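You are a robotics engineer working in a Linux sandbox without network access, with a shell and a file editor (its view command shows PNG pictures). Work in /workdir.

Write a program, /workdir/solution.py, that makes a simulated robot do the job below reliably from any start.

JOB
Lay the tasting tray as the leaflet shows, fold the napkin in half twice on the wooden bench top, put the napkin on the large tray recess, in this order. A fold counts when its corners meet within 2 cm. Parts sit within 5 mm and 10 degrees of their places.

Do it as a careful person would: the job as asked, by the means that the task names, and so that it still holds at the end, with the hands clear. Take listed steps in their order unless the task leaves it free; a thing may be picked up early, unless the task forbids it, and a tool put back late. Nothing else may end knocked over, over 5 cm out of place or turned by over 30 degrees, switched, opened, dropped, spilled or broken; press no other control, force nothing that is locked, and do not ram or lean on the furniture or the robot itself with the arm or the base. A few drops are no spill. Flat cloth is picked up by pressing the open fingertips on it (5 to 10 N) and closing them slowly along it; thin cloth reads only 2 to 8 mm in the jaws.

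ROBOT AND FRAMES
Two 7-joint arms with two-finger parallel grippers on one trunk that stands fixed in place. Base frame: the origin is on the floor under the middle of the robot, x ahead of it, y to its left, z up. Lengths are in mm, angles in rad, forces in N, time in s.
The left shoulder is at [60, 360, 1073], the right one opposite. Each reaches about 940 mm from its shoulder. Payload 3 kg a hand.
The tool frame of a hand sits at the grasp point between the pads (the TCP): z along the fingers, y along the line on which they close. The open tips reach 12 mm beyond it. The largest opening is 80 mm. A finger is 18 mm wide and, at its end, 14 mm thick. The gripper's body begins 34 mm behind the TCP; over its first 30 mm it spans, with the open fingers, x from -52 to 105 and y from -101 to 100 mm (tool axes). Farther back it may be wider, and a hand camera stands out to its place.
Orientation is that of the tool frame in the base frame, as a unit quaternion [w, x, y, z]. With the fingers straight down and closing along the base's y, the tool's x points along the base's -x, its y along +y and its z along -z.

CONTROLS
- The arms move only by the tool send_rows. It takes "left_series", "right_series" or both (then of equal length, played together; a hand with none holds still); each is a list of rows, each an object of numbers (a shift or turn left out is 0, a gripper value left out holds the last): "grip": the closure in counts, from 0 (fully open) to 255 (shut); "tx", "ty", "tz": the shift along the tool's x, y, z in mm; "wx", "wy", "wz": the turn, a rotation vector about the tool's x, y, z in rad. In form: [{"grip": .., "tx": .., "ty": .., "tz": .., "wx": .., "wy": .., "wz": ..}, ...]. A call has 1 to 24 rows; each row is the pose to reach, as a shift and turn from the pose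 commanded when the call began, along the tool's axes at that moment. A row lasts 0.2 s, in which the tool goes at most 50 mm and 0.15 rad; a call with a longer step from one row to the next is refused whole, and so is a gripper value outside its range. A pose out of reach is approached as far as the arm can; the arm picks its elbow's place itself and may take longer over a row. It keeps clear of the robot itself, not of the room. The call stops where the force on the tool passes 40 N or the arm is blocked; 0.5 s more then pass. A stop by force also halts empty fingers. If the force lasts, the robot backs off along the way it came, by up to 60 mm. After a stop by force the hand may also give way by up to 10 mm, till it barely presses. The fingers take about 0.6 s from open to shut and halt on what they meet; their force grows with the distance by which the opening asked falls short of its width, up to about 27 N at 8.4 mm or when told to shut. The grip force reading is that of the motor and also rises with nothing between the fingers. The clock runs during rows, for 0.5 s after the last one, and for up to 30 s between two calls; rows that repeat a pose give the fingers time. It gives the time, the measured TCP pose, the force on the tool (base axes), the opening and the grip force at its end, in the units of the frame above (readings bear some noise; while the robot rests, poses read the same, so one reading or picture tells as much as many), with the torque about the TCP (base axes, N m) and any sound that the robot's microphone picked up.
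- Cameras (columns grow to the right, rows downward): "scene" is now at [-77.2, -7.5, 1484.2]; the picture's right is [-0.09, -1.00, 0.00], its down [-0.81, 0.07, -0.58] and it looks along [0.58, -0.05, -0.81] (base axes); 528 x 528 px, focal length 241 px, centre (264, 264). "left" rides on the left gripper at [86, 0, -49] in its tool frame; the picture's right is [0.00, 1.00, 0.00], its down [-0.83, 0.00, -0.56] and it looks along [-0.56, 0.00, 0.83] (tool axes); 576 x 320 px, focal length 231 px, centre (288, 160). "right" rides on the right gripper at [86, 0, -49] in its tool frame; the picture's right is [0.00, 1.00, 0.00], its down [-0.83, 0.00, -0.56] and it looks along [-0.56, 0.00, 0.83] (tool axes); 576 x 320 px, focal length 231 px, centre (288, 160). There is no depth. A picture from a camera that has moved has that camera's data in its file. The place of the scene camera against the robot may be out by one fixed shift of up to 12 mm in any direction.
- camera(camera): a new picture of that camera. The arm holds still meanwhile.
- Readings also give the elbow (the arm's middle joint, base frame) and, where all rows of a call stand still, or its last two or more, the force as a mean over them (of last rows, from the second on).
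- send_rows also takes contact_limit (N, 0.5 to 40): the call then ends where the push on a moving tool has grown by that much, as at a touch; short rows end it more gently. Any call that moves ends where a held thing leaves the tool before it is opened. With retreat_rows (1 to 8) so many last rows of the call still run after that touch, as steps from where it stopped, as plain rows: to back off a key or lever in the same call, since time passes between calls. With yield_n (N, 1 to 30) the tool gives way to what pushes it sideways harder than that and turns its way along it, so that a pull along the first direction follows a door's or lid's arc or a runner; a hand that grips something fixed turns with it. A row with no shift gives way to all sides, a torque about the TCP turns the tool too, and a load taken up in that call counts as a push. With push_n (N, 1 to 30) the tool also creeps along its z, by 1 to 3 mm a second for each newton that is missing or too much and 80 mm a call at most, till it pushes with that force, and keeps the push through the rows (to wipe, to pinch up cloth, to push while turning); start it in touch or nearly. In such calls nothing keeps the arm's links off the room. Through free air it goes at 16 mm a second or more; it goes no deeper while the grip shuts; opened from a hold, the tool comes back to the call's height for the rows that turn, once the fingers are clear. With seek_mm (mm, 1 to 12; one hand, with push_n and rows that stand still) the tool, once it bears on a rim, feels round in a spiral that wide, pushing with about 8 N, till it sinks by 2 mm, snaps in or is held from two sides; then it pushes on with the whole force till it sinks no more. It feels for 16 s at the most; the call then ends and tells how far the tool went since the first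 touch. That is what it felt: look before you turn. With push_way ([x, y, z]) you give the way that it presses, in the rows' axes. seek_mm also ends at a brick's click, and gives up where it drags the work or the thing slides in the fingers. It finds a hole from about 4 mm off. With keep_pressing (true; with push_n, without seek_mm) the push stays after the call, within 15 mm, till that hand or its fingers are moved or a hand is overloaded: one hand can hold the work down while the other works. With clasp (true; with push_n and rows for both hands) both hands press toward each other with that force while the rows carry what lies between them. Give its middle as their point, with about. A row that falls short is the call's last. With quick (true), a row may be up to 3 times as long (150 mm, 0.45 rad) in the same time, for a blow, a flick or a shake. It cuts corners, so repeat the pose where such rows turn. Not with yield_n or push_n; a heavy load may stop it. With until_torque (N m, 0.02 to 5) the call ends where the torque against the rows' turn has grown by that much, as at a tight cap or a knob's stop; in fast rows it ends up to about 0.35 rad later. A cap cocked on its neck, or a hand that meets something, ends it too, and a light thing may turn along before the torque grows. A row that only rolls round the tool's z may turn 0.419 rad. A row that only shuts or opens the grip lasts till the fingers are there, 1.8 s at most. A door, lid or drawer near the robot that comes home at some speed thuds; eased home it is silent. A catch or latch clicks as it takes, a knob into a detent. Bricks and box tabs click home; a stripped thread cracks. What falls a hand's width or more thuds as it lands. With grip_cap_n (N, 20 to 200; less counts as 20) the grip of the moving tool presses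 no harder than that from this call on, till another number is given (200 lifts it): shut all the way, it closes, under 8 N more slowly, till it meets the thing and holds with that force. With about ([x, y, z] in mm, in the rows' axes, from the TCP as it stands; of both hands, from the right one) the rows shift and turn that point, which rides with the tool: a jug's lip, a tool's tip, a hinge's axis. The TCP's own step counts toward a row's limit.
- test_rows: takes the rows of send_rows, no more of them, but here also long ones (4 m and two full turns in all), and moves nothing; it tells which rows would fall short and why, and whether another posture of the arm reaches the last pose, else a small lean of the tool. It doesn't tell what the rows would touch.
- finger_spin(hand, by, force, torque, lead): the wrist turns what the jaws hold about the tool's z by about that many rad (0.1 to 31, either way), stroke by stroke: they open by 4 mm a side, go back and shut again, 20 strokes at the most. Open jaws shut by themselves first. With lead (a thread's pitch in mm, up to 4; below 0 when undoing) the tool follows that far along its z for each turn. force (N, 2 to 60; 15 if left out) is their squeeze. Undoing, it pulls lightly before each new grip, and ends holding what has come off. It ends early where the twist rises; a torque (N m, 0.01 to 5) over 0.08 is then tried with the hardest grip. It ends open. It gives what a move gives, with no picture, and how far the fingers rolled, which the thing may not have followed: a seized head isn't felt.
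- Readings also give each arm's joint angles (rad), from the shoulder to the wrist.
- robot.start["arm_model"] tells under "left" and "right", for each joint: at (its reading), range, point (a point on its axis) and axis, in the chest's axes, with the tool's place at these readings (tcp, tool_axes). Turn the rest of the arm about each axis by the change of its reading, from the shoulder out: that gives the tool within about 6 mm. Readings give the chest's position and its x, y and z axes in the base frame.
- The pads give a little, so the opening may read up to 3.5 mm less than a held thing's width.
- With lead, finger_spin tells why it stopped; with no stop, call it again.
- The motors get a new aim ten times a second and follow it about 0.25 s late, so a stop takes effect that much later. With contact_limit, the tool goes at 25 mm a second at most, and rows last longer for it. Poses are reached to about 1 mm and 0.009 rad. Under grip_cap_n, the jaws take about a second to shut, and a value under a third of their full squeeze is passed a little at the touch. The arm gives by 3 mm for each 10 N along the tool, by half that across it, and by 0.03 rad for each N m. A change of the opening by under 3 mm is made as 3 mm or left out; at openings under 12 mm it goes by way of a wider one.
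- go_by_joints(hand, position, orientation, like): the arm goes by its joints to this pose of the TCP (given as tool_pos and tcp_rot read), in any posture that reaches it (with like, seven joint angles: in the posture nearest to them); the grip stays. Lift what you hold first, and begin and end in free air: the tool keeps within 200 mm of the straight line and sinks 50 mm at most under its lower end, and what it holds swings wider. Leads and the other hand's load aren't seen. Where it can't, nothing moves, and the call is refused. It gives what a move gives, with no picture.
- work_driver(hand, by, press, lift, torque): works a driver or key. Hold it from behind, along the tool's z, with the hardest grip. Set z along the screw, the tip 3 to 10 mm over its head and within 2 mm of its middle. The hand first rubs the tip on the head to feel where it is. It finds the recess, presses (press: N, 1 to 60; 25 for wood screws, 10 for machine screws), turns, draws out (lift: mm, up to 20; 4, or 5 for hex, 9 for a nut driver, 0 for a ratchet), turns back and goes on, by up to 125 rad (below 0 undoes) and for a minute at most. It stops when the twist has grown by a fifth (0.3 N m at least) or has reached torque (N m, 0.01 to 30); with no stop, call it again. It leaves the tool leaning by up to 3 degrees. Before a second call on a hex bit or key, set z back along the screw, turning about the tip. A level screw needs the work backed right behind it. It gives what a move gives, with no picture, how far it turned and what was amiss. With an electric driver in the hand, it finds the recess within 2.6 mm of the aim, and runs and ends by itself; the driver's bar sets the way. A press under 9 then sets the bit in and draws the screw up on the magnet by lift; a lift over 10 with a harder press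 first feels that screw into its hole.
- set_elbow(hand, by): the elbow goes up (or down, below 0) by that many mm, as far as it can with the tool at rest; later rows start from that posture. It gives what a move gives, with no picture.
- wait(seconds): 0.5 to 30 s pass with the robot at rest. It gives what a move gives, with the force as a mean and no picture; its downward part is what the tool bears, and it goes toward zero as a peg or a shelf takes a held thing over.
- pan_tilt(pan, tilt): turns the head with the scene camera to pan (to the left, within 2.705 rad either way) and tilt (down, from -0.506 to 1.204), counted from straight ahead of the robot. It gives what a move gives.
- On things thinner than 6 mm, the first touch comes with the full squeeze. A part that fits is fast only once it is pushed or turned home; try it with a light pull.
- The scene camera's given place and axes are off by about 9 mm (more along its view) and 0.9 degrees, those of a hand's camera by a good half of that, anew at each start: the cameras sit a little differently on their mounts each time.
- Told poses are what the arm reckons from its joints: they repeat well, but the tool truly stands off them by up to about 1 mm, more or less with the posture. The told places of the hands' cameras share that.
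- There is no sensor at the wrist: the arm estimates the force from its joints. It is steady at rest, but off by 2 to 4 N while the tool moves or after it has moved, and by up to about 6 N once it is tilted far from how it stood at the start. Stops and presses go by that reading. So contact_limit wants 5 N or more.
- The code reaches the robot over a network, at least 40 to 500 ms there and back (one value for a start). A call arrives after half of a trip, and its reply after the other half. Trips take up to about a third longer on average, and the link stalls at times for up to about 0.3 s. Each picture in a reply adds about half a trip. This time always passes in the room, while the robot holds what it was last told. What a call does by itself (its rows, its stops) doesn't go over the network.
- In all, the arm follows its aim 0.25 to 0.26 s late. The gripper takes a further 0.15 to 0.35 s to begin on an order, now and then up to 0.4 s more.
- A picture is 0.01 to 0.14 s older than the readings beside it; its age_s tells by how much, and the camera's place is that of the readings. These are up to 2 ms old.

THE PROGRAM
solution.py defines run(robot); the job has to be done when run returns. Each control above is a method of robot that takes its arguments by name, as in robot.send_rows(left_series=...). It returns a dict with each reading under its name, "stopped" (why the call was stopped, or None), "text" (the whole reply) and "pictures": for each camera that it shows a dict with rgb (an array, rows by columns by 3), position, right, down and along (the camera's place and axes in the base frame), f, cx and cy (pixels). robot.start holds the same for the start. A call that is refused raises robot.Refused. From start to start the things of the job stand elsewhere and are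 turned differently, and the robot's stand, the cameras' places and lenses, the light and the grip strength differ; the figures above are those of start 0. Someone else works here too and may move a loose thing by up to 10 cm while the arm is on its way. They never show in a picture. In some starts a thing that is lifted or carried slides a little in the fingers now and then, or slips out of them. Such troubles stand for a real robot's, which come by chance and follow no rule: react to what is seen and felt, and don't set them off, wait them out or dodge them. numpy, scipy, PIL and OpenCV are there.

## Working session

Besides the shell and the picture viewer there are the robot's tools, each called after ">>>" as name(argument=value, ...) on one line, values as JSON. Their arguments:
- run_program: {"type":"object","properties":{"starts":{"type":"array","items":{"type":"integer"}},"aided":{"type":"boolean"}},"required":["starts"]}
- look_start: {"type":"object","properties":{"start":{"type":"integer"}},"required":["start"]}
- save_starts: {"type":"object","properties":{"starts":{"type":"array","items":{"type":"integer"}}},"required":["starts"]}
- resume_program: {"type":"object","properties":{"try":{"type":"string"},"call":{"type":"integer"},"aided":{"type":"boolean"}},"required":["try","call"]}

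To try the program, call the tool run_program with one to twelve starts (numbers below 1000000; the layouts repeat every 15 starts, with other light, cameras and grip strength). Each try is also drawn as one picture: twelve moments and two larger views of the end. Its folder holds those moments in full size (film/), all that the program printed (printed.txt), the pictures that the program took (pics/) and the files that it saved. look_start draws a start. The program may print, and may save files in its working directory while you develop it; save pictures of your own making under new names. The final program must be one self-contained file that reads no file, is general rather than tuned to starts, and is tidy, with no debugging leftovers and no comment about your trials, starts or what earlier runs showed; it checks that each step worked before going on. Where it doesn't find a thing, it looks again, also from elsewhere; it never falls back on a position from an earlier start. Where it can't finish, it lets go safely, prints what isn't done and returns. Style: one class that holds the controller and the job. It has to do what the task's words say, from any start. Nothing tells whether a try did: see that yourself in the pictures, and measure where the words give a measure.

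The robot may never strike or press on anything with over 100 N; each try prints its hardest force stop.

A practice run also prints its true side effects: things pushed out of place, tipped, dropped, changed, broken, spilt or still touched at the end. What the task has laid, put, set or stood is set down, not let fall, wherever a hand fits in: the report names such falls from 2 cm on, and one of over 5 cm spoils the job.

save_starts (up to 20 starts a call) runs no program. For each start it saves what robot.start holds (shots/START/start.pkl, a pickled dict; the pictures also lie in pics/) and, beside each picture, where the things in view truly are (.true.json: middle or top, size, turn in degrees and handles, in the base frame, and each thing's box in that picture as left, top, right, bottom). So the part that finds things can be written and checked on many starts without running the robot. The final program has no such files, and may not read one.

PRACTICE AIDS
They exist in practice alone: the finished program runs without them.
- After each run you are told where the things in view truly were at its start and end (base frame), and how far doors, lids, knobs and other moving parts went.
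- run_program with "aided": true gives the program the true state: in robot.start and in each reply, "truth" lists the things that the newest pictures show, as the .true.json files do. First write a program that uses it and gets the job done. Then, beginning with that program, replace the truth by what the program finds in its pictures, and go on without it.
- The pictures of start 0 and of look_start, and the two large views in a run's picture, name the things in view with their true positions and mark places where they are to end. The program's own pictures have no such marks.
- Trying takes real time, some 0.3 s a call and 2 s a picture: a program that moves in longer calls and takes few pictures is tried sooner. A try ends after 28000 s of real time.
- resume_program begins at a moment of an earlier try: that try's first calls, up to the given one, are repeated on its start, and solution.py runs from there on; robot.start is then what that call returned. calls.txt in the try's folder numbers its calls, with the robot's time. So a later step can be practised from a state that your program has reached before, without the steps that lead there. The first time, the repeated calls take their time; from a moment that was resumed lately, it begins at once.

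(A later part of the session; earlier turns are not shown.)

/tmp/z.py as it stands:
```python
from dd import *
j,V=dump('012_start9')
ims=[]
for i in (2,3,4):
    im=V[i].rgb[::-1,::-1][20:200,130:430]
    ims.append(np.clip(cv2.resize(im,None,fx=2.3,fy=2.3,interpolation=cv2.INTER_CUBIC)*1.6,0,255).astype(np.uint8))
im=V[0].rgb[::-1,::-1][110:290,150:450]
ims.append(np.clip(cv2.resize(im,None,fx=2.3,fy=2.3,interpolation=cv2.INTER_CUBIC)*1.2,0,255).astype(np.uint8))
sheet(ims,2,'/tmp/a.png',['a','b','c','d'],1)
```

```bash
cd /workdir/dev; cat p6_cloth.py p7_fold.py
```

```text
    # ------------------------------------------------------------------ seeing the napkin

    def napkin_outline(self, view, height=2.0):
        """The napkin's outline on the bench, counter-clockwise at every millimetre, and which of its points
        are truly its rim rather than the picture's; or None."""
        low = np.array([480.0, self.tray[1] - 100])
        pixels = self.project(view, self.grid(low, low + [560, 900], 1.0, self.bench + height))
        seen = self.sample(view.clear, pixels) > 0.99
        cloth = (self.sample(self.likeness(view, "napkin"), pixels) > 0.5) & seen
        cloth = cv2.morphologyEx(cloth.astype(np.uint8), cv2.MORPH_OPEN, np.ones((3, 3), np.uint8))
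        cloth = cv2.morphologyEx(cloth, cv2.MORPH_CLOSE, np.ones((5, 5), np.uint8))
        contours = cv2.findContours(cloth, cv2.RETR_EXTERNAL, cv2.CHAIN_APPROX_NONE)[0]
        contour = max(contours, key=cv2.contourArea, default=None)
        if contour is None or cv2.contourArea(contour) < 1500:
            return None
        cells = ndimage.gaussian_filter1d(contour[:, 0, ::-1].astype(float), 1.5, axis=0, mode="wrap")
        run = np.r_[0, np.cumsum(np.linalg.norm(np.diff(cells, axis=0), axis=1))]
        cells = np.stack([np.interp(np.arange(run[-1]), run, column) for column in cells.T], -1)
        inner = ndimage.binary_erosion(seen, iterations=4)
        return Record(points=low + cells, sure=inner[tuple(np.round(cells).astype(int).T)],
                      area=cv2.contourArea(contour))

    def corner_at(self, outline, index, legs=(10, 45)):
        """The corner at an outline's point: its tip, the way into the cloth, its opening angle, and whether
        it is clean, that is square, sharp and in full view."""
        point = outline.points[index]
        sides = [np.take(outline.points, index + side * np.arange(*legs), 0, mode="wrap") for side in (-1, 1)]
        ways = self.unit([side[len(side) // 2:].mean(0) - side[:len(side) // 2].mean(0) for side in sides])
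        opening = (self.heading(ways[0]) - self.heading(ways[1])) % 360
        inward = self.level(self.heading(ways[1]) + opening / 2)
        tip, blunt = point, np.inf
        if 40 < opening < 140:
            meeting = sides[0].mean(0) + ways[0] * np.linalg.solve(ways.T, sides[1].mean(0) - sides[0].mean(0))[0]
            blunt = np.linalg.norm(outline.points - meeting, axis=1).min()
            tip = meeting if blunt < 6 else point
        sure = bool(np.take(outline.sure, index + np.arange(-25, 26), mode="wrap").all())
        return Record(tip=tip, inward=inward, opening=opening, index=index, sure=sure, blunt=blunt,
                      clean=sure and blunt < 6 and 68 < opening < 112)

    def farthest_corner(self, outline, way):
        return self.corner_at(outline, int(np.argmax(outline.points @ np.asarray(way, float)[:2])))

    def corners(self, outline):
        """All corners that stand out from an outline."""
        ahead, behind = (np.roll(outline.points, shift, 0) - outline.points for shift in (-22, 22))
        sharpness = np.where(ahead[:, 0] * behind[:, 1] > ahead[:, 1] * behind[:, 0],
                             np.linalg.norm(ahead + behind, axis=1), 0)
        peaks = (sharpness == ndimage.maximum_filter1d(sharpness, 35, mode="wrap")) & (sharpness > 16)
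        return [self.corner_at(outline, int(index)) for index in np.flatnonzero(peaks)]

    def crookedness(self, outline, first, last):
        """How far a stretch of an outline strays from the straight line between its ends."""
        points = np.take(outline.points, np.arange(min(first, last), max(first, last) + 1), 0, mode="wrap")
        return float(np.abs((points - points[0]) @ self.level(self.heading(points[-1] - points[0]) + 90)).max())

    def lowest_point(self):
        """The lowest point of the napkin that hangs from the left hand, as the right hand sees it from the side."""
        top = self.pose("left")[0]
        self.set_gap("right", 80)
        view = self.look_at("right", self.over_bench(top, 150), 320, 85, 42, (0, -10, -20))
        if view is None:
            raise self.Trouble("the right hand cannot look at the hanging napkin")
        sideways = np.cross(self.unit((top - view.place) * [1, 1, 0]), self.UP)
        across, down = np.meshgrid(np.arange(-160, 161, 2.0), np.arange(130, top[2] - self.bench, 2.0))
        points = top + across[..., None] * sideways - down[..., None] * self.UP
        cloth = self.sample(self.likeness(view, "napkin") * view.clear, self.project(view, points)) > 0.4
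        labels, count = ndimage.label(ndimage.binary_opening(cloth, iterations=2))
        if count == 0:
            raise self.Trouble("the napkin does not hang from the fingers")
        cells = points[labels == 1 + np.argmax(np.bincount(labels.ravel())[1:])]
        return cells[cells[:, 2] < cells[:, 2].min() + 5].mean(0) - 4 * self.UP

    # ------------------------------------------------------------------ handling cloth

    def level(self, yaw):
        return self.turn("z", yaw)[:2, 0]

    def over_bench(self, point, height):
        return np.r_[point[:2], self.bench + height]

    def reaching(self, hand, place, yaw, lean=0.0):
        """A pose with the fingers down, leaning away from the shoulder as far as it takes to get there."""
        place = np.asarray(place, float)
        outward = (place - self.forward(hand, self.joints(hand))[2][1]) * [1, 1, 0]
        for angle in (0, 8, 16, 24, 32, 42, 52):
            rot = self.turn(np.cross(outward, self.UP), max(angle, lean)) @ self.facing(yaw)
            if self.posture(hand, place + 8 * self.unit(outward), rot) is not None:
                break
        return place, rot

    def pinching_pose(self, hand, point, yaws, gap):
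        """The first pose within reach that has both fingertips on the bench around a point, or None."""
        for pitch, yaw in itertools.product((0, 8, -8, 15, -15, 22, 30), yaws):
            rot = self.facing(yaw, pitch)
            place = self.over_bench(point, self.hand_depth(rot, gap, slice(2, None))) - rot[:, 2] * [8, 8, 0]
            if all(self.posture(hand, place + shift, rot) is not None for shift in ([4, 0, -6], [0, 0, 60])):
                return place, rot
        return None

    def has_cloth(self, hand):
        return 0.6 < self.gap(hand) < 16

    def pinch(self, hand, point, yaws, gap, drift=0.0):
        """Presses the open fingertips on the cloth, closes them slowly and tells whether they hold it.
        The hand drifts by that share of each finger's stroke along the tool's y meanwhile."""
        pose = self.pinching_pose(hand, point, yaws, gap)
        if pose is None:
            return False
        place, rot = pose
        self.set_gap(hand, gap)
        if not (self.travel(hand, place + 45 * self.UP, rot) and self.line(hand, place + 10 * self.UP, rot, step=12)):
            return False
        self.line(hand, place - 6 * self.UP, rot, step=1.5, contact_limit=6)
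        gaps = np.linspace(gap, 0, int(gap / 6) + 1)
        rows = [{}, {}] + [{"grip": self.counts(g), "ty": drift * (gap - g) / 2} for g in gaps]
        self.call("send_rows", **{hand + "_series": rows}, push_n=7)
        return self.has_cloth(hand)

    def pinch_rim(self, hand, corner, depth=18.0, gap=44.0):
        """Pinches up a ridge that runs from a point of the outline into the cloth."""
        yaw = self.heading(corner.inward)
        return self.pinch(hand, corner.tip + depth * corner.inward, [yaw, yaw + 180], gap)

    def release(self, *hands, gap=30.0):
        self.call("send_rows", **{hand + "_series": [{"grip": self.counts(max(g, self.gap(hand)))}
                                                     for g in np.linspace(10, gap, 4)] for hand in hands})
        self.follow({hand: [(self.pose(hand)[0] + 50 * self.UP, self.pose(hand)[1])] for hand in hands}, step=12)

    def yaw_of(self, hand):
        """The hand's yaw, counted on through the range that its wrist turns through."""
        middle = -50 if hand == "left" else 50
        return middle + self.wrap(self.heading(self.pose(hand)[1][:, 1]) - 90 - middle)

    def lead(self, step=18.0, **paths):
        """Takes hands that hold cloth through stations (point, height, yaw), and sees that they still hold it."""
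        done = self.follow({hand: [self.reaching(hand, self.over_bench(point, height), yaw) for point, height, yaw in path]
                            for hand, path in paths.items()}, step=step)
        if not all(self.has_cloth(hand) for hand in paths):
            raise self.Trouble("the napkin slipped out of the fingers")
        if not done:
            raise self.Trouble("a hand that held the napkin was stopped")

    def see_corner(self, hand, near, yaw):
        """A close look at the corner that points towards a hand that faces this way."""
        self.set_gap(hand, 80)
        for _ in range(2):
            view = self.look_at(hand, self.over_bench(near, 0), 230, yaw, -15, (0, 10, 20, 30, 40))
            outline = view and self.napkin_outline(view)
            if not outline:
                break
            corner = self.farthest_corner(outline, -self.level(yaw))
            if corner.sure:
                return corner
            near = corner.tip
        raise self.Trouble("the napkin's corner is not where it was laid")

    # ------------------------------------------------------------------ spreading the napkin

    SIDE = 300.0
    # The napkin is drawn out aslant, as the right hand reaches only the near right of the free bench.
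    LANE_YAW = -42.0

    def find_lane(self, view):
        """Chooses the stretch of bare bench on which the napkin is drawn out and folded."""
        cell = 2.0
        cells = self.grid(self.tray[:2] + [-400, 60], self.tray[:2] + [220, 860], cell, self.bench + 2)
        pixels = self.project(view, cells)
        seen = self.sample(view.clear, pixels) > 0.99
        rosy, cool, light = np.moveaxis(self.sample(self.tones(view), pixels), -1, 0)
        napkin = ndimage.binary_opening(self.sample(self.likeness(view, "napkin"), pixels) > 0.3, iterations=3)
        napkin = ndimage.binary_dilation(ndimage.binary_fill_holes(napkin), iterations=14)
        rough = np.abs(light - ndimage.median_filter(light, 15)) > 0.2
        taken = ((np.abs(rosy) > 0.07) | (np.abs(cool) > 0.13) | rough) & seen & ~napkin
        taken = self.ring_mean(taken.astype(np.float32), 0, 4) > 0.15
        taken |= (np.abs(self.to_tray(cells)[..., :2]) < self.TRAY_HALF).all(-1) | (np.cumsum(seen, 0) == 0)
        crowding = np.clip(1 - ndimage.distance_transform_edt(~taken) * cell / 25, 0, 1).astype(np.float32)
        patch = self.grid((-250, -250), (251, 251), cell, 0.0) @ self.turn("z", self.LANE_YAW)
        needed = (np.abs(patch[..., 0] - 75) < 105) & (np.abs(patch[..., 1]) < self.SIDE / 2)
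        cost = cv2.filter2D(crowding, -1, needed.astype(np.float32), borderType=cv2.BORDER_REPLICATE)
        cost += 0.5 * cells[..., 0] + 0.3 * cells[..., 1]
        self.lane = cells[np.unravel_index(np.argmin(cost), cost.shape)][:2]

    def spot(self, along, across):
        """A point of the lane: along the way that the napkin is drawn out, and to the left of it."""
        return self.lane + along * self.level(self.LANE_YAW) + across * self.level(self.LANE_YAW + 90)

    def lead_both(self, stations, span, across=0.0, step=18.0):
        """Takes both hands through stations (along, height) of the lane, a span apart."""
        self.lead(step, **{hand: [(self.spot(along, across + side * span / 2), height, self.LANE_YAW - 45 * side)
                                  for along, height in stations] for hand, side in zip(self.HANDS, (1, -1))})

    def raise_both(self, along, height, span, across=0.0):
        """Lifts what both hands hold, never farther apart than the span, until it hangs between them."""
        paths = {}
        for hand, side in zip(self.HANDS, (1, -1)):
            here = self.pose(hand)[0]
            paths[hand] = [(here[:2], max(here[2] - self.bench, 70), self.yaw_of(hand)),
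                           (self.spot(along, across + side * span / 2), height, self.LANE_YAW - 45 * side)]
        self.lead(**paths)
        self.call("wait", seconds=1.0)

    def survey_napkin(self):
        """The napkin's whole outline, seen from above with both hands out of the way."""
        self.take_turn("left")
        self.set_gap("left", 80)
        places = [self.from_tray((x, y, 0)) for x, y in ((-55, 430), (-120, 500), (-20, 260), (-150, 250))]
        outline = None
        while places:
            view = self.look_at("left", self.over_bench(places.pop(0), 0), 380, 0, -15, (0, 10, 20))
            if view is None:
                continue
            if self.lane is None:
                self.find_lane(view)
            last, outline = outline, self.napkin_outline(view) or outline
            if outline and (outline.sure.mean() > 0.97 or last):
                break
            if outline:
                places.insert(0, outline.points.mean(0) + [30, 0])
        if outline is None:
            raise self.Trouble("the napkin is not in sight")
        return outline

    def first_holds(self, outline):
        """Where the left hand may take the napkin, the best first, as (place on the rim, on a clean edge):
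        on an edge a hand's width from a clean corner, or else at a tip that sticks out far."""
        corners = [corner for corner in self.corners(outline) if corner.sure]
        edges = []
        for corner, side in itertools.product(corners, (-1, 1)):
            crooked = self.crookedness(outline, corner.index + 8 * side, corner.index + 100 * side)
            if corner.clean and crooked < 9:
                hold = self.corner_at(outline, (corner.index + 85 * side) % len(outline.points), (2, 20))
                edges.append((crooked + abs(corner.opening - 90) / 4, hold))
        yield from ((hold, True) for _, hold in sorted(edges, key=lambda edge: edge[0]))
        middle = outline.points.mean(0)
        for corner in sorted(corners, key=lambda corner: corner.opening / 2 - np.linalg.norm(corner.tip - middle)):
            yield corner, False

    def trail_napkin(self, outline):
        """Lets the napkin hang from the left hand and draws it out, so that its farthest corner trails towards
        the right hand. Tells whether it hangs as it does from an edge near a corner."""
        for hold, on_edge in itertools.islice((entry for entry in self.first_holds(outline) if self.pinching_pose(
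                "left", entry[0].tip + 18 * entry[0].inward, self.heading(entry[0].inward) + np.array([0, 180]), 44)), 1):
            if not self.pinch_rim("left", hold, 15 if on_edge else 20):
                raise self.Trouble("the pinch at the napkin's rim caught nothing")
            break
        else:
            raise self.Trouble("the napkin is out of reach")
        start, way, yaw = self.spot(45, -190), self.level(self.LANE_YAW + 82), self.LANE_YAW - 45
        here = self.pose("left")[0][:2]
        self.lead(25, left=[(here, 70, self.yaw_of("left")), (self.spot(80, -40), 400, (self.yaw_of("left") + yaw) / 2), (start, 470, yaw)])
        self.call("wait", seconds=1.0)
        tip = self.lowest_point()
        length = self.hung = self.pose("left")[0][2] - tip[2]
        start = start - (tip - self.pose("left")[0])[:2]
        laid = min(length - 70, 265)
        self.lead(15, left=[(start, length + 12, yaw), (start + 130 * way, length - 55, yaw),
                            (start + (1.25 * laid + 10) * way, length - laid, yaw)])
        return 315 < length < 395

    def take_two_corners(self):
        """With the napkin trailing from the left hand, gets two neighbouring corners into the hands:
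        hung from the first hold and from the trailing corner, it trails a neighbour of that corner."""
        corner = self.see_corner("right", self.spot(60, -140), 45)
        if not corner.clean:
            raise self.Trouble("the trailing corner is not clean")
        if not self.pinch_rim("right", corner):
            raise self.Trouble("the pinch at the napkin's first corner caught nothing")
        span = self.hung - 22
        self.raise_both(-80, 290, span, 10)
        self.lead_both([(40, 195), (190, 110)], span, 10, 15)
        self.lead(left=[(self.spot(200, 10 + span / 2 - 40), 45, self.LANE_YAW - 45)])
        self.release("left")
        corner = self.see_corner("left", self.spot(50, 20), self.LANE_YAW)
        if not self.pinch_rim("left", corner):
            raise self.Trouble("the pinch at the napkin's second corner caught nothing")

    def draw_out(self):
        """Lets the napkin hang from two corners and lays its lower half on the lane."""
        span = self.SIDE - 28
        self.raise_both(-35, 305, span)
        self.lead_both([(65, 235), (175, 145)], span, step=12)
        return span

    def lay_open(self):
        span = self.draw_out()
        self.lead_both([(195, 90), (195, 35)], span - 10)
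        self.release(*self.HANDS)

    def near_edge(self, outline):
        """The left and right corner of a whole edge of the napkin that lies straight across the lane, or None."""
        left, right = (self.farthest_corner(outline, self.level(self.LANE_YAW + 180 - 45 * side)) for side in (1, -1))
        length = (right.index - left.index) % len(outline.points)
        whole = left.clean and right.clean and abs(np.linalg.norm(left.tip - right.tip) - self.SIDE + 6) < 16
        return (left, right) if whole and self.crookedness(outline, left.index, left.index + length) < 14 else None

    def put_napkin_down(self):
        """Lowers the hands that hold the napkin to the lane, and opens both."""
        holders = [hand for hand in self.HANDS if self.has_cloth(hand)]
        if holders:
            self.follow({hand: [self.reaching(hand, self.over_bench(self.pose(hand)[0], 45), self.yaw_of(hand))]
                         for hand in holders}, step=18)
        self.release(*self.HANDS)

    def spread_napkin(self):
        """Works on the napkin until one whole edge of it lies across the lane, and returns that edge's corners."""
        for _ in range(8):
            outline = self.survey_napkin()
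            edge = self.near_edge(outline)
            if edge:
                return edge
            try:
                if self.trail_napkin(outline):
                    self.take_two_corners()
                    self.lay_open()
                    continue
            except self.Trouble as trouble:
                self.note(trouble)
            self.put_napkin_down()
        raise self.Trouble("the napkin could not be spread")

    def first_fold(self, edge):
        corners = {hand: self.see_corner(hand, corner.tip + 25 * corner.inward, self.heading(corner.inward))
                   for hand, corner in zip(self.HANDS, edge)}
        for hand in self.HANDS:
            if not self.pinch_rim(hand, corners[hand]):
                raise self.Trouble("the pinch at a corner caught nothing")
        span = self.draw_out()
        self.lead_both([(170, 130), (65, 65)], span, step=12)
        paths = {}
        for hand, side in zip(self.HANDS, (1, -1)):
            yaw = self.LANE_YAW - 45 * side
            corner = self.farthest_corner(self.napkin_outline(self.shoot(hand)), -self.level(yaw))
            paths[hand] = [(corner.tip + 17 * self.level(yaw), height, yaw) for height in (40, 19)]
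        self.lead(8, **paths)
        self.release(*self.HANDS)
```

```bash
cd /workdir/dev; cat p2_vision.py p3_tray.py; cat e_log.py e_cloth.py e_6.py rb.py build.py
```

```text
    # ------------------------------------------------------------------ pictures

    def as_view(self, hand, picture, tool, gap):
        """A hand camera's picture with all that is needed to measure in it."""
        rgb = np.asarray(picture["rgb"], np.float32)[..., :3]
        view = Record(hand=hand, rgb=rgb, smooth=cv2.GaussianBlur(rgb, (0, 0), 0.7), tool=tool, gap=gap,
                      place=np.array(picture["position"], float), f=float(picture["f"]),
                      axes=Rotation.from_matrix(np.array([picture[k] for k in ("right", "down", "along")]).T).as_matrix(),
                      centre=np.array([picture["cx"], picture["cy"]], float) - 0.5)
        view.clear = self.clear_of_fingers(view)
        return view

    def shoot(self, hand):
        picture = self.robot.camera(camera=hand)["pictures"][hand]
        return self.as_view(hand, picture, self.pose(hand), self.gap(hand))

    def camera_pose(self, view, mount=None):
        """Where the camera truly is: its told pose corrected by the measured error of its mount."""
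        mount = self.mount[view.hand] if mount is None else mount
        return view.place + view.axes @ mount[:3], view.axes @ cv2.Rodrigues(np.radians(mount[3:]))[0]

    def project(self, view, points, mount=None):
        place, axes = self.camera_pose(view, mount)
        local = (np.asarray(points, float) - place) @ axes
        return view.centre + view.f * local[..., :2] / np.maximum(local[..., 2:], 1.0)

    def rays(self, view, pixels):
        place, axes = self.camera_pose(view)
        flat = (np.asarray(pixels, float) - view.centre) / view.f
        return place, self.unit(np.concatenate([flat, np.ones_like(flat[..., :1])], -1) @ axes.T)

    def on_level(self, view, pixels, height):
        """The points at this height that the pixels show."""
        place, ways = self.rays(view, pixels)
        return place + ways * (height - place[2]) / np.minimum(ways[..., 2:], -1e-3)

    @staticmethod
    def sample(image, pixels):
        """The image's values at fractional pixels; zero outside it."""
        flat = np.asarray(pixels, np.float32).reshape(-1, 2)
        width = 1024
        padded = np.zeros((-(-len(flat) // width) * width, 2), np.float32)
        padded[:len(flat)] = np.clip(flat, -1e4, 1e4)
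        values = cv2.remap(image.astype(np.float32, copy=False), padded.reshape(-1, width, 2), None, cv2.INTER_LINEAR)
        return values.reshape(len(padded), -1)[:len(flat)].reshape(np.shape(pixels)[:-1] + image.shape[2:])

    def clear_of_fingers(self, view):
        """A mask of the pixels that the hand's own fingers do not cover."""
        mask = np.ones(view.rgb.shape[:2], np.uint8)
        place, rot = view.tool
        slack = 1.5 if self.mount[view.hand].any() else 9.0
        for side in (-1, 1):
            corners = [(x * (half + slack), side * (view.gap / 2 + y), z)
                       for z, half, inner, outer in ((self.TIP + slack, 9, 0, 14), (-10, 9, 0, 17), (-34, 11, 0, 28))
                       for x in (-1, 1) for y in (inner - slack, outer + slack)]
            pixels = self.project(view, place + np.array(corners) @ rot.T)
            cv2.fillConvexPoly(mask, cv2.convexHull(np.round(pixels).astype(np.int32)), 0)
        mask[:2], mask[-2:], mask[:, :2], mask[:, -2:] = 0, 0, 0, 0
        return mask.astype(np.float32)

    def look_at(self, hand, target, distance, yaw=0.0, pitch=0.0, nearby=(0,)):
        """A picture of a point from a distance, from the first of the nearby pitches within reach, or None."""
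        for extra in nearby:
            rot = self.facing(yaw, pitch + extra)
            place = np.asarray(target, float) - rot @ (self.CAMERA_IN_TOOL + distance * np.array([-0.56, 0.0, 0.83]))
            if self.travel(hand, place, rot):
                return self.shoot(hand)
        return None

    @staticmethod
    def grid(low, high, cell, height):
        """Level points in rows along x and columns along y."""
        xs, ys = np.arange(low[0], high[0], cell), np.arange(low[1], high[1], cell)
        return np.stack(np.broadcast_arrays(xs[:, None], ys[None, :], height), -1).astype(float)

    def edge_offsets(self, view, pixels, normals, reach, image, sign):
        """How far along each normal the image has its steepest step, and how steep that is.
        sign 1 wants it brighter along the normal, -1 darker and 0 takes any change of colour."""
        steps = np.arange(-reach - 1, reach + 1.25, 0.5)
        along = np.array([-1.0, 0.0, 1.0])[:, None, None, None] * normals[:, None, ::-1] * [1, -1]
        line = pixels[:, None] + steps[:, None] * normals[:, None]
        profile = self.sample(image, line + along).mean(0)
        slope = profile[:, 2:] - profile[:, :-2]
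        slope = sign * slope if sign else np.linalg.norm(slope, axis=-1)
        best = np.argmax(slope * (1 - 0.3 * (steps[1:-1] / (reach + 1)) ** 2), 1)
        inner = np.clip(best, 1, slope.shape[1] - 2)
        before, peak, after = (slope[np.arange(len(best)), inner + k] for k in (-1, 0, 1))
        shift = np.clip(0.5 * (before - after) / np.minimum(before - 2 * peak + after, -1e-6), -1, 1)
        seen = (self.sample(view.clear, line).min(1) > 0.99) & (best == inner)
        return steps[1:-1][inner] + 0.5 * shift, np.where(seen, peak, 0.0)

    def image_normals(self, view, points, tangents, outward):
        """The pixels of points on edges, and the edges' normals in the picture, on the outward side."""
        pixels = self.project(view, points)
        normals = self.unit(self.project(view, points + tangents) - pixels)[:, ::-1] * [1, -1]
        side = np.sum(normals * (self.project(view, points + outward) - pixels), 1)
        return pixels, normals * np.where(side < 0, -1, 1)[:, None]

    # ------------------------------------------------------------------ the tray

    # In the tray's frame, x runs to its back, y to its left, and z is zero on the floor of the hollows.
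    TRAY_HALF = np.array([110.0, 212.5])
    TRAY_BASE = 8.7
    TRAY_DEPTH = 3.6
    # Each hollow's middle and half sizes, named by what the leaflet puts there.
    HOLLOWS = {"napkin": (0.0, 102.3, 102.0, 102.0),
               "lemon": (12.0, -43.0, 23.0, 23.0), "raspberry": (12.0, -109.1, 23.0, 23.0),
               "pistachio": (-58.1, -43.0, 23.0, 23.0), "chocolate": (-58.1, -109.1, 23.0, 23.0),
               "card": (78.2, -100.1, 5.3, 45.9),
               "inner fork": (-22.0, -159.2, 66.9, 7.8), "outer fork": (-22.0, -193.3, 66.9, 7.8)}

    def from_tray(self, points, tray=None):
        tray = self.tray if tray is None else tray
        return np.asarray(points, float) @ self.turn("z", tray[3]).T + tray[:3]

    def to_tray(self, points):
        return (np.asarray(points, float) - self.tray[:3]) @ self.turn("z", self.tray[3])

    @property
    def bench(self):
        return self.tray[2] - self.TRAY_BASE

    def search_tray(self, view, height):
        """The tray's rough pose (x, y, z, yaw) in a picture, and how well it matches."""
        cell = 3.0
        middle = self.on_level(view, view.centre, height)
        points = self.grid(middle[:2] - [350, 520], middle[:2] + [400, 520], cell, height)
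        pixels = self.project(view, points)
        seen = self.sample(view.clear, pixels) > 0.99
        level = np.log(self.sample(view.smooth[..., 1], pixels) + 10)
        level = np.where(seen, level - np.median(level[seen]), 0).astype(np.float32)
        patch = self.grid((-105, -210), (106, 211), cell, 0.0)
        best = (-1.0, None)
        for yaw in range(-24, 25, 3):
            local = patch @ self.turn("z", yaw)
            pattern = -(np.abs(local[..., :2]) < self.TRAY_HALF).all(-1).astype(np.float32)
            for x, y, half_x, half_y in self.HOLLOWS.values():
                pattern[(np.abs(local[..., 0] - x) < half_x) & (np.abs(local[..., 1] - y) < half_y)] = 0.3
            scores = cv2.matchTemplate(level, cv2.GaussianBlur(pattern, (0, 0), 0.8), cv2.TM_CCOEFF_NORMED)
            row, column = np.unravel_index(np.argmax(scores), scores.shape)
            if scores[row, column] > best[0]:
                best = (float(scores[row, column]), np.r_[points[row, column] - patch[0, 0], yaw])
        return best[1], best[0]

    def tray_edges(self, view, tray, reach, hollows):
        """Points on the hollows' edges (tray frame), where the picture shows them, and their normals."""
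        points, outward = [], []
        for name in hollows:
            x, y, half_x, half_y = self.HOLLOWS[name]
            for axis, sign in itertools.product((0, 1), (-1, 1)):
                half = (half_x, half_y)
                span = half[1 - axis] - 5
                for offset in np.linspace(-span, span, int(span / (3 + span / 30)) + 1):
                    point = np.array([x, y, 0.0])
                    point[axis] += sign * half[axis]
                    point[1 - axis] += offset
                    points.append(point)
                    outward.append(sign * np.eye(3)[axis])
        points, outward = np.array(points), np.array(outward)
        ways = outward @ self.turn("z", tray[3]).T
        wall_seen = np.sum((self.camera_pose(view)[0] - self.from_tray(points, tray)) * ways, 1) < 0
        points[~wall_seen, 2] = self.TRAY_DEPTH
        pixels, normals = self.image_normals(view, self.from_tray(points, tray), np.cross(ways, self.UP), ways)
        green = view.smooth[..., 1]
        offsets, slopes = self.edge_offsets(view, pixels, normals, reach, green, -1)
        good = slopes > 0.12 * self.sample(green, pixels + offsets[:, None] * normals) + 2
        return points[good], (pixels + offsets[:, None] * normals)[good], normals[good]

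    def pad_edges(self, view, reach):
        """Points on the backs and ends of the dark finger pads, where the picture shows them, and their normals."""
        place, rot = view.tool
        marks = [((9, side * (view.gap / 2 + 9.3), z), (0, side, 0)) for side in (-1, 1) for z in (-1, 2, 5)]
        marks += [((9, side * (view.gap / 2 + y), 9.9), (0, 0, 1)) for side in (-1, 1) for y in (3.5, 5, 6.5)]
        points, outward = (np.array(part, float) @ rot.T for part in zip(*marks))
        pixels, normals = self.image_normals(view, place + points, np.cross(outward, rot[:, 0]), outward)
        whole = Record(clear=np.ones_like(view.clear))
        offsets, slopes = self.edge_offsets(whole, pixels, normals, reach, view.smooth[..., 1], 1)
        good = slopes > 6
        return (place + points)[good], (pixels + offsets[:, None] * normals)[good], normals[good]

    def fit_tray(self, views, tray, hollows, calibrate=None, reaches=(6, 3, 2), pads=False):
        """Fits the tray's pose to the pictures and, for the hand named by calibrate, its camera's mount.
        Returns the pose and the share of the edge points found that agree with it."""
        tray, share = np.array(tray, float), 0.0
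        level = tray[2]
        firmness = 0.05 if self.tray is None else 5.0
        for reach in reaches:
            edges = [self.tray_edges(view, tray, reach, hollows) for view in views]
            if sum(len(points) for points, _, _ in edges) < 40:
                return tray, 0.0
            fingers = [(view, *self.pad_edges(view, 2 * reach)) for view in views if pads and view.hand == calibrate]

            def misses(values):
                mount = values[4:] if calibrate else None
                return np.concatenate([
                    np.sum((self.project(view, self.from_tray(points, values[:4]),
                                         mount if view.hand == calibrate else None) - found) * normals, 1)
                    for view, (points, found, normals) in zip(views, edges)])

            def residuals(values):
                pad_misses = [2 * np.sum((self.project(view, points, values[4:]) - found) * normals, 1)
                              for view, points, found, normals in fingers]
                return np.concatenate([misses(values), *pad_misses, [(values[2] - level) * firmness],
                                       values[4:] / [8, 8, 8, 1, 1, 1] if calibrate else []])

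            values = least_squares(residuals, np.r_[tray, self.mount[calibrate] if calibrate else []],
                                   loss="soft_l1", f_scale=reach / 8).x
            tray, share = values[:4], float(np.mean(np.abs(misses(values)) < 0.8))
            if calibrate:
                self.mount[calibrate] = values[4:]
        return tray, share



import pickle, traceback, time, os
np.set_printoptions(precision=1, suppress=True, linewidth=170)
class Dev(TastingJob):
    out = None
    def log(self, *a):
        if Dev.out is None: Dev.out = open('log.txt', 'w')
        print('%.0f' % self.state['clock'], *a, file=Dev.out, flush=True)
    def shoot(self, hand):
        o = self.robot.camera(camera=hand)
        v = self.as_view(hand, o['pictures'][hand], self.pose(hand), self.gap(hand))
        v.truth = o.get('truth', [])
        self.last_truth = v.truth
        self.shots = getattr(self, 'shots', [])
        import inspect
        tag = '/'.join(f.function for f in inspect.stack()[1:5] if f.function not in ('look_at', 'wrapped', 'run', '<listcomp>', '<module>', '_run_code', '_run_module_as_main'))
        v.index = len(self.shots)
        self.shots.append(dict(hand=hand, pic=o['pictures'][hand], tool=v.tool, gap=v.gap, truth=v.truth, tag=tag, clock=self.state['clock'],
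                               tray=None if self.tray is None else self.tray.copy(), other=self.pose('left' if hand == 'right' else 'right')))
        nap = [t for t in v.truth if t['name'] == 'napkin']
        if nap and getattr(self, 'show_napkin', False): self.log('   shot', v.index, hand, tag, np.array(nap[0]['own_corners']).astype(int).tolist(), nap[0]['lies_open'])
        return v
    def call(self, control, **a):
        ok = super().call(control, **a)
        if not ok: self.log('  STOP', self.state['stopped'][:70].replace('the force on the tool','F').replace('stopped in ','').replace('changed by as much as','chg'), 'z', [(round(float(self.pose(h)[0][2]),1), self.state[h+'_force']) for h in self.HANDS if h+'_series' in a])
        extra = [x for x in self.state['text'].split('\n') if not x.startswith(('left', 'right', 'chest', 'head', 'clock', 'stopped'))]
        extra = [x for x in extra if x.strip() and 'stops so far' not in x and 'picture' not in x]
        if extra: self.log('  TEXT', str(extra)[:160])
        return ok
    def truth_of(self, part):
        key = {'cake': 'petit', 'fork': 'fork', 'card': 'card'}[part.kind]
        c = part.place + (27 * part.rot[:, 0] if part.kind == 'fork' else -4.4 * part.rot[:, 2] if part.kind == 'card' else 0)
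        T = [t for t in self.last_truth if key in t['name']]
        if not T: return ''
        t = min(T, key=lambda t: np.linalg.norm(t['centre'] - c))
        return 'err %s yaw %.0f tilt %s/%.0f' % (c - t['centre'], self.wrap(self.heading(part.rot[:, 0]) - t['yaw'] - 90, 90), t['tilt'], np.degrees(np.arccos(min(1, part.rot[2, 2]))))
    def inspect(self, slot):
        p = super().inspect(slot); self.log('inspect', slot, p.place, '%.2f' % p.support, self.truth_of(p)); return p
    def search_for(self, slot):
        self.log('search', slot); super().search_for(slot)
    def pick(self, slot, hand, plan):
        ok = super().pick(slot, hand, plan)
        self.log('pick', slot, hand, ok, 'cost %.1f' % plan.cost, plan.hold[0], 'pitch %.0f' % np.degrees(np.arcsin(plan.hold[1][2, 0])), 'lean', plan.lean, 'gap', self.gap(hand), self.state[hand + '_grasp_force']); return ok
    def put_down(self, slot, hand, plan, relay):
        h = plan.hold[0].copy()
        try: r = super().put_down(slot, hand, plan, relay)
        except self.Trouble as e: self.log('TROUBLE', e); raise
        if np.abs(h - plan.hold[0]).max() > 1: self.log('  HOLD changed', slot, h, plan.hold[0])
        return r
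    def route(self, slot, hand, hold, place, rot):
        t = time.process_time(); w = super().route(slot, hand, hold, place, rot)
        top = max(p[2] for p, _ in w) - self.bench - hold[0][2] - self.STANCE[self.loose[slot].kind]
        self.log('  route', slot, len(w), 'top %.0f' % top, 'HIGH' if top > 45 else '', 'cpu %.1f' % (time.process_time() - t)); return w
    def carry(self, slot, hand, hold, place, rot):
        try: super().carry(slot, hand, hold, place, rot)
        finally:
            if 'truth' in self.robot.start:
                self.shoot(hand); self.log('  carried', slot, self.gap(hand), self.truth_of(self.held_part(hand, self.loose[slot], hold)))
    def set_gap(self, hand, gap, rows=1, **k):
        if gap == 14 and 'truth' in self.robot.start:
            self.shoot(hand); t=[t for t in self.last_truth if 'card' in t['name']]
            if t: self.log('  card before release', self.to_tray(t[0]['centre']), t[0]['tilt'], self.to_tray(self.pose(hand)[0]))
        return super().set_gap(hand, gap, rows, **k)
    def follow(self, paths, **k):
        ok = super().follow(paths, **k)
        if not ok and not self.state['stopped']: self.log('  SHORT', {h: (self.pose(h)[0], p[-1][0], self.joints(h)) for h, p in paths.items()})
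        return ok
    def measure_seated(self, slot, views):
        part, ok = super().measure_seated(slot, views)
        self.log('seated', slot, ok, part.place - self.seat(slot).place, '%.2f' % part.support, self.truth_of(part)); return part, ok
    def dump(self):
        pickle.dump(dict(shots=getattr(self, 'shots', []), mount=self.mount, tray=self.tray, wood=self.wood, laid=self.laid, extra=getattr(self, 'extra', None), model=self.model, more=getattr(self, 'more', {})), open('dump.pkl', 'wb'))


class Cl(Dev):
    show_napkin = True
    def note(self, t): self.log('NOTE', t)
    def mark(self, *a):
        self.log('MARK', *a)
    def pinch(self, hand, point, yaws, gap, **k):
        ok = super().pinch(hand, point, yaws, gap, **k)
        p, R = self.pose(hand)
        self.log('pinch', hand, ok, p, 'yaw %.0f pitch %.0f' % (self.yaw_of(hand), np.degrees(np.arcsin(-R[2, 0]))), 'gap', gap, '->', self.gap(hand))
        self.shoot(hand)
        return ok
    def farthest_corner(self, o, way):
        c = super().farthest_corner(o, way); self.log('corner', c.tip, '%.0f open %.0f blunt %.0f' % (self.heading(c.inward), c.opening, c.blunt), c.sure, c.clean); return c
    def raise_both(self, *a):
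        super().raise_both(*a); self.log('raised', a, [self.pose(h)[0] for h in self.HANDS]); self.shoot('left'); self.shoot('right')
    def lowest_point(self):
        p = super().lowest_point(); self.log('hangs', p - self.pose('left')[0]); return p
    def find_lane(self, view):
        super().find_lane(view); self.log('lane', self.lane); self.more = dict(lane=self.lane)
    def call(self, control, **a):
        if 'contact_limit' in a and self.laid and len(self.laid) == 7:
            return TastingJob.call(self, control, **a)
        return super().call(control, **a)


def run(robot):
    j = Cl(robot); j.show_napkin = False
    try:
        j.lay_tray(j.calibrate())
        j.log('LAID'); j.show_napkin = True
        edge = j.spread_napkin()
        j.mark('spread')
        j.first_fold(edge)
        j.survey_napkin()
        j.mark('fold1')
    except Exception:
        j.log(traceback.format_exc())
    j.dump()
# rb.py RUN e_x.py... : dev build with the state of RUN's dump embedded, for resume_program
import sys,pickle,base64,glob,build,os
d=sorted(glob.glob('/workdir/runs/'+sys.argv[1]))[-1]
D=pickle.load(open(d+'/dump.pkl','rb')); s=int(d.split('start')[-1].split('_')[0])%15
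D.pop('shots'); D.pop('extra',None)
D['model']=D.get('model') or pickle.load(open('/workdir/shots/%d/start.pkl'%s,'rb'))['arm_model']
src=build.source().rstrip('\n')+'\n'+open('e_log.py').read()+'''
import base64
def resumed(robot, cls=None):
    D = pickle.loads(base64.b64decode(%r))
    robot.start.setdefault('arm_model', D['model'])
    j = (cls or Dev)(robot)
    j.mount, j.tray, j.wood, j.laid = D['mount'], D['tray'], D['wood'], D['laid']
    for k, v in D.get('more', {}).items(): setattr(j, k, v)
    return j
'''%base64.b64encode(pickle.dumps(D)).decode()+''.join(open(f).read() for f in sys.argv[2:])
open('/workdir/solution.py','w').write(src); compile(src,'s','exec')
print(os.path.basename(d),open(d+'/calls.txt').read().strip().split('\n')[-1])
import sys,glob,os
# build.py [experiment file]  -> /workdir/solution.py
here=os.path.dirname(os.path.abspath(__file__))
def source():
    return ''.join(open(f).read() for f in sorted(glob.glob(here+'/p[0-9]*_*.py')))
def module():
    g={}; exec(compile(source(),'job','exec'),g); return g
if __name__=='__main__':
    s=source().rstrip('\n')+'\n'
    tail=''.join(open(f).read() for f in sys.argv[1:]) if len(sys.argv)>1 else '\n\ndef run(robot):\n    TastingJob(robot).work()\n'
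    open('/workdir/solution.py','w').write(s+tail)
    compile(s+tail,'solution','exec')
```

```bash
cd /workdir/dev; cat ns.py nl.sh z.py zz.py seq.py dd.py lg.sh; sed -n 1,75p p4_parts.py; ls ../runs | tail -40; nproc; free -g
```

```text
import sys,glob
from dd import *
# ns.py RUNPREFIX cols scale [tagfilter] : napkin-phase pictures of all starts
ims=[];lab=[]
for d in sorted(glob.glob('/workdir/runs/'+sys.argv[1]+'*')):
    name=d.split('/')[-1]
    j,V=dump(name)
    L=[l for l in open(d+'/log.txt') if 'LAID' in l]
    t0=float(L[0].split()[0]) if L else (0 if len(V)<1 or 'calibrate' not in V[0].tag else 1e9)
    for v in V:
        if v.clock>=t0 and (len(sys.argv)<5 or any(k in v.tag for k in sys.argv[4:])):
            im=v.rgb.astype(np.uint8)
            ims.append(im[::-1,::-1].copy()); lab.append('%s %d t%.0f %s %s'%(name[9:],v.index,v.clock,v.hand[0],v.tag[:26]))
sheet(ims,int(sys.argv[2]),'/tmp/a.png',lab,float(sys.argv[3]))
# nl.sh RUNPREFIX [regex]: the napkin part of the logs, short
for d in $(ls -d /workdir/runs/$1* | sort -V); do echo "== $(basename $d)"; if grep -q LAID $d/log.txt; then sed -n '/LAID/,$p' $d/log.txt; else grep -q inspect $d/log.txt && tail -2 $d/log.txt || cat $d/log.txt; fi | grep -E "${2:-pinch |hangs|NOTE|MARK|Trouble|Error|SHORT|STOP}" | grep -v "shot.*pinch" | grep -v "^  *raise" | sed 's/, /,/g; s/  */ /g; s/\[ /[/g; s/array//g' | cut -c1-${3:-120}; done
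from dd import *
import sys
# z.py run idx... : ortho views with outline
j,V=dump(sys.argv[1]); ims=[]
x0,x1,y0,y1,s=520,960,j.tray[1]+140,j.tray[1]+660,1.3
for i in sys.argv[2:]:
    v=V[int(i)]
    xs=x1-(np.arange(int((x1-x0)*s))+.5)/s; ys=y1-(np.arange(int((y1-y0)*s))+.5)/s
    X=np.stack(np.broadcast_arrays(xs[:,None],ys[None,:],j.bench+2),-1)
    im=np.clip(j.sample(v.rgb,j.project(v,X))*1.15,0,255).astype(np.uint8)
    P=lambda p:(int((y1-p[1])*s),int((x1-p[0])*s))
    o=j.napkin_outline(v)
    if o:
        for p,k in zip(o.points[::4],o.sure[::4]): cv2.circle(im,P(p),0,(255,255,0) if k else (255,0,0),-1)
    for t in v.truth:
        if t['name']=='napkin':
            for k,c in enumerate(t['own_corners']):
                cv2.circle(im,P(c),3,(255,0,255),1); cv2.putText(im,'%d:%d'%(k,c[2]-740),P(np.array(c)+[3,-3,0]),0,0.4,(255,0,255))
    ims.append(grid(im,x0,x1,y0,y1,s))
sheet(ims,2 if len(ims)<5 else 3,'/tmp/a.png',sys.argv[2:],1 if len(ims)<5 else 0.7)
from dd import *
import sys
# zz.py run idx[:x0,y0,x1,y1] ... (boxes in upright picture)
j,V=dump(sys.argv[1]); ims=[]
for a in sys.argv[2:]:
    i,*b=a.split(':'); v=V[int(i)]; im=v.rgb[::-1,::-1]
    x0,y0,x1,y1=map(int,b[0].split(',')) if b else (120,40,456,260)
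    s=690/(x1-x0)
    ims.append(np.clip(cv2.resize(im[y0:y1,x0:x1],None,fx=s,fy=s,interpolation=cv2.INTER_CUBIC)*1.35,0,255).astype(np.uint8))
sheet(ims,2,'/tmp/a.png',sys.argv[2:],1)
import sys
from dd import *
# seq.py run from to cols scale [step]
j,V=dump(sys.argv[1]); a,b=float(sys.argv[2]),float(sys.argv[3])
S=[v for v in V if a<=v.clock<=b][::int(sys.argv[6]) if len(sys.argv)>6 else 1]
ims=[]
for v in S:
    im=v.rgb.astype(np.uint8)
    if v.axes[2,1]+v.axes[0,1]*0.5>0: im=im[::-1,::-1]
    ims.append(im.copy())
sheet(ims,int(sys.argv[4]),'/tmp/a.png',['%d t%.0f %s %s'%(v.index,v.clock,v.hand[0],v.tag[:22]) for v in S],float(sys.argv[5]))
import build,pickle,numpy as np,cv2,glob
from tl import *
from types import SimpleNamespace as N
np.set_printoptions(precision=1,suppress=True,linewidth=170)
J=build.module()['TastingJob']
start=pickle.load(open('/workdir/shots/0/start.pkl','rb'))
def dump(run):
    d=pickle.load(open(sorted(glob.glob('/workdir/runs/'+run))[-1]+'/dump.pkl','rb'))
    j=J(N(start=start)); j.mount=d['mount']; j.tray=d['tray']; j.wood=d['wood']; j.extra=d.get('extra')
    V=[]
    for i,s in enumerate(d['shots']):
        v=j.as_view(s['hand'],s['pic'],s['tool'],s['gap']); v.truth=s['truth']; v.tag=s['tag']; v.index=i; v.clock=s['clock']; v.tray=s['tray']; v.other=s['other']; V.append(v)
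    return j,V
def zoom(v,box=None,s=3):
    im=v.rgb.astype(np.uint8)
    im=cv2.resize(im,None,fx=s,fy=s,interpolation=cv2.INTER_CUBIC)
    return im
def dots(im,px,s,c,r=1):
    for p in np.reshape(px,(-1,2)):
        if np.isfinite(p).all(): cv2.circle(im,(int(round((p[0]+.5)*s)),int(round((p[1]+.5)*s))),r,c,-1)
#!/bin/bash
# lg.sh RUN [maxlines] : only the unusual lines
for d in $(ls -d /workdir/runs/$1* | sort -V); do echo "== $(basename $d)"; python3 - $d/log.txt ${2:-40} <<'PY'
import sys,re
n=0
for l in open(sys.argv[1]):
    if re.match(r'  File|    |$',l.rstrip()) or 'Traceback' in l or 'search card' in l: continue
    m=re.search(r'err \[(.*?)\] yaw (-?\d+) tilt (\d+)/(\d+)',l)
    if m and 'False' not in l:
        e=max(abs(float(x)) for x in m.group(1).split())
        if e<2.5 and abs(int(m.group(2)))<3 and abs(int(m.group(3))-int(m.group(4)))<6: continue
    if re.search('pick .* True',l) or ('route' in l and 'HIGH' not in l) or 'STOP' in l and ('card' not in l and 'chg' in l): continue
    print(l.rstrip()[:150]); n+=1
    if n>=int(sys.argv[2]): break
PY
done
    # ------------------------------------------------------------------ colours

    @staticmethod
    def chroma(rgb):
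        logs = np.log(rgb + 4.0)
        return np.stack([logs[..., 0] - logs[..., 1], logs[..., 2] - logs[..., 1]], -1)

    def bench_samples(self, view):
        """Colours of the bench around the tray, most of which are bare wood."""
        points = self.grid((-230, -220), (170, 580), 6, -self.TRAY_BASE).reshape(-1, 3)
        pixels = self.project(view, self.from_tray(points[(np.abs(points[:, :2]) > self.TRAY_HALF + 8).any(1)]))
        return self.sample(view.smooth, pixels)[self.sample(view.clear, pixels) > 0.99]

    def learn_wood(self, view):
        """Takes the bench's wood as the reference that cancels this camera's colour cast."""
        tints = self.chroma(self.bench_samples(view))
        tints = tints[tints[:, 0] - tints[:, 1] > 0.25]
        tint = np.median(tints, 0)
        for _ in range(5):
            tint = tints[np.linalg.norm(tints - tint, axis=1) < 0.08].mean(0)
        self.wood[view.hand] = tint

    def tones(self, view):
        """Three images that are zero on lit wood: rosy (against green), cool (against warm) and light."""
        if not hasattr(view, "tones"):
            tint = self.chroma(view.smooth) - self.wood[view.hand]
            rosy, cool = tint @ [0.85, 0.5], tint @ [-0.5, 0.85]
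            light = np.log(view.smooth[..., 1] + 4.0)
            woody = (np.abs(rosy) < 0.035) & (np.abs(cool) < 0.08)
            light -= np.percentile(light[woody] if woody.sum() > 2000 else light, 60)
            view.tones = np.stack([rosy, cool, light], -1).astype(np.float32)
        return view.tones

    def likeness(self, view, name):
        """An image that is one where the colour is that of the named thing, and zero where it is not."""
        rosy, cool, light = np.moveaxis(self.tones(view), -1, 0)

        def ramp(values, none, full):
            return np.clip((values - none) / (full - none), 0, 1)

        if name in ("lemon", "pistachio"):
            yellow = np.maximum(ramp(rosy - 0.3 * cool, -0.27, -0.21), ramp(view.smooth[..., 0], 245, 252))
            return ramp(rosy, -0.07, -0.16) * ramp(cool, 0.24, 0.14) * (yellow if name == "lemon" else 1 - yellow)
        if name == "raspberry":
            return ramp(rosy, 0.1, 0.21) * ramp(cool, 0.45, 0.35) * ramp(cool - 0.15 * light, -0.02, 0.08)
        if name == "chocolate":
            return ramp(light, -0.05, -0.4) * ramp(rosy, 0.01, 0.05) * ramp(rosy, 0.22, 0.17) * ramp(cool, 0.36, 0.28)
        if name == "card":
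            return ramp(cool, 0.02, 0.16) * ramp(cool, 0.4, 0.3) * ramp(np.abs(rosy), 0.12, 0.07)
        if name == "napkin":
            return (ramp(cool, 0.18, 0.3) * ramp(rosy, -0.04, -0.08) * ramp(rosy + 0.1 * cool, -0.3, -0.22)
                    * ramp(view.smooth[..., 0], 235, 215))
        return ramp(cool, 0.12, 0.38) * ramp(light, -0.05, -0.45) * ramp(rosy, -0.1, -0.06)

    # ------------------------------------------------------------------ finding the parts

    # Half sizes and edge radius of what is fitted: a whole cake, a fork's handle, the card's paper.
    SHAPES = {"cake": ((21.0, 21.0, 17.0), 4.0), "fork": ((38.0, 5.8, 6.0), 2.0), "card": ((0.6, 44.0, 29.3), 0.3)}
    # The height of that shape's middle above what the part stands on.
    STANCE = {"cake": 17.0, "fork": 6.0, "card": 37.7}
    CAKES = ("lemon", "raspberry", "pistachio", "chocolate")

    def new_part(self, name, place, yaw):
        kind = "cake" if name in self.CAKES else name
        return Record(name=name, kind=kind, place=np.array(place, float), rot=self.turn("z", yaw), support=0.0)

    def hull_points(self, kind):
        half, radius = self.SHAPES[kind]
        ways = self.unit([w for w in itertools.product((0, 1), repeat=3) if any(w)])
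        return np.concatenate([(np.array(half) - radius + radius * ways) * signs
                               for signs in itertools.product((-1, 1), repeat=3)])

    def outline(self, view, part):
        """Points along a part's outline in the picture (part frame), their pixels and outward normals."""
        corners = self.hull_points(part.kind)
009_start1
009_start13
009_start2
009_start4
009_start5
010_start1
010_start13
010_start4
010_start5
010_start6
010_start9
011_start9
012_start9
013_start9
014_start9
015_start9
016_start9
017_start9
018_start0
018_start1
018_start11
018_start14
018_start3
018_start5
018_start7
018_start8
019_start0
019_start12
019_start14
019_start2
019_start3
019_start7
020_start0
020_start1
020_start13
020_start4
020_start5
020_start7
020_start8
020_start9
2
               total        used        free      shared  buff/cache   available
Mem:               3           0           3           0           0           3
Swap:              0           0           0
```

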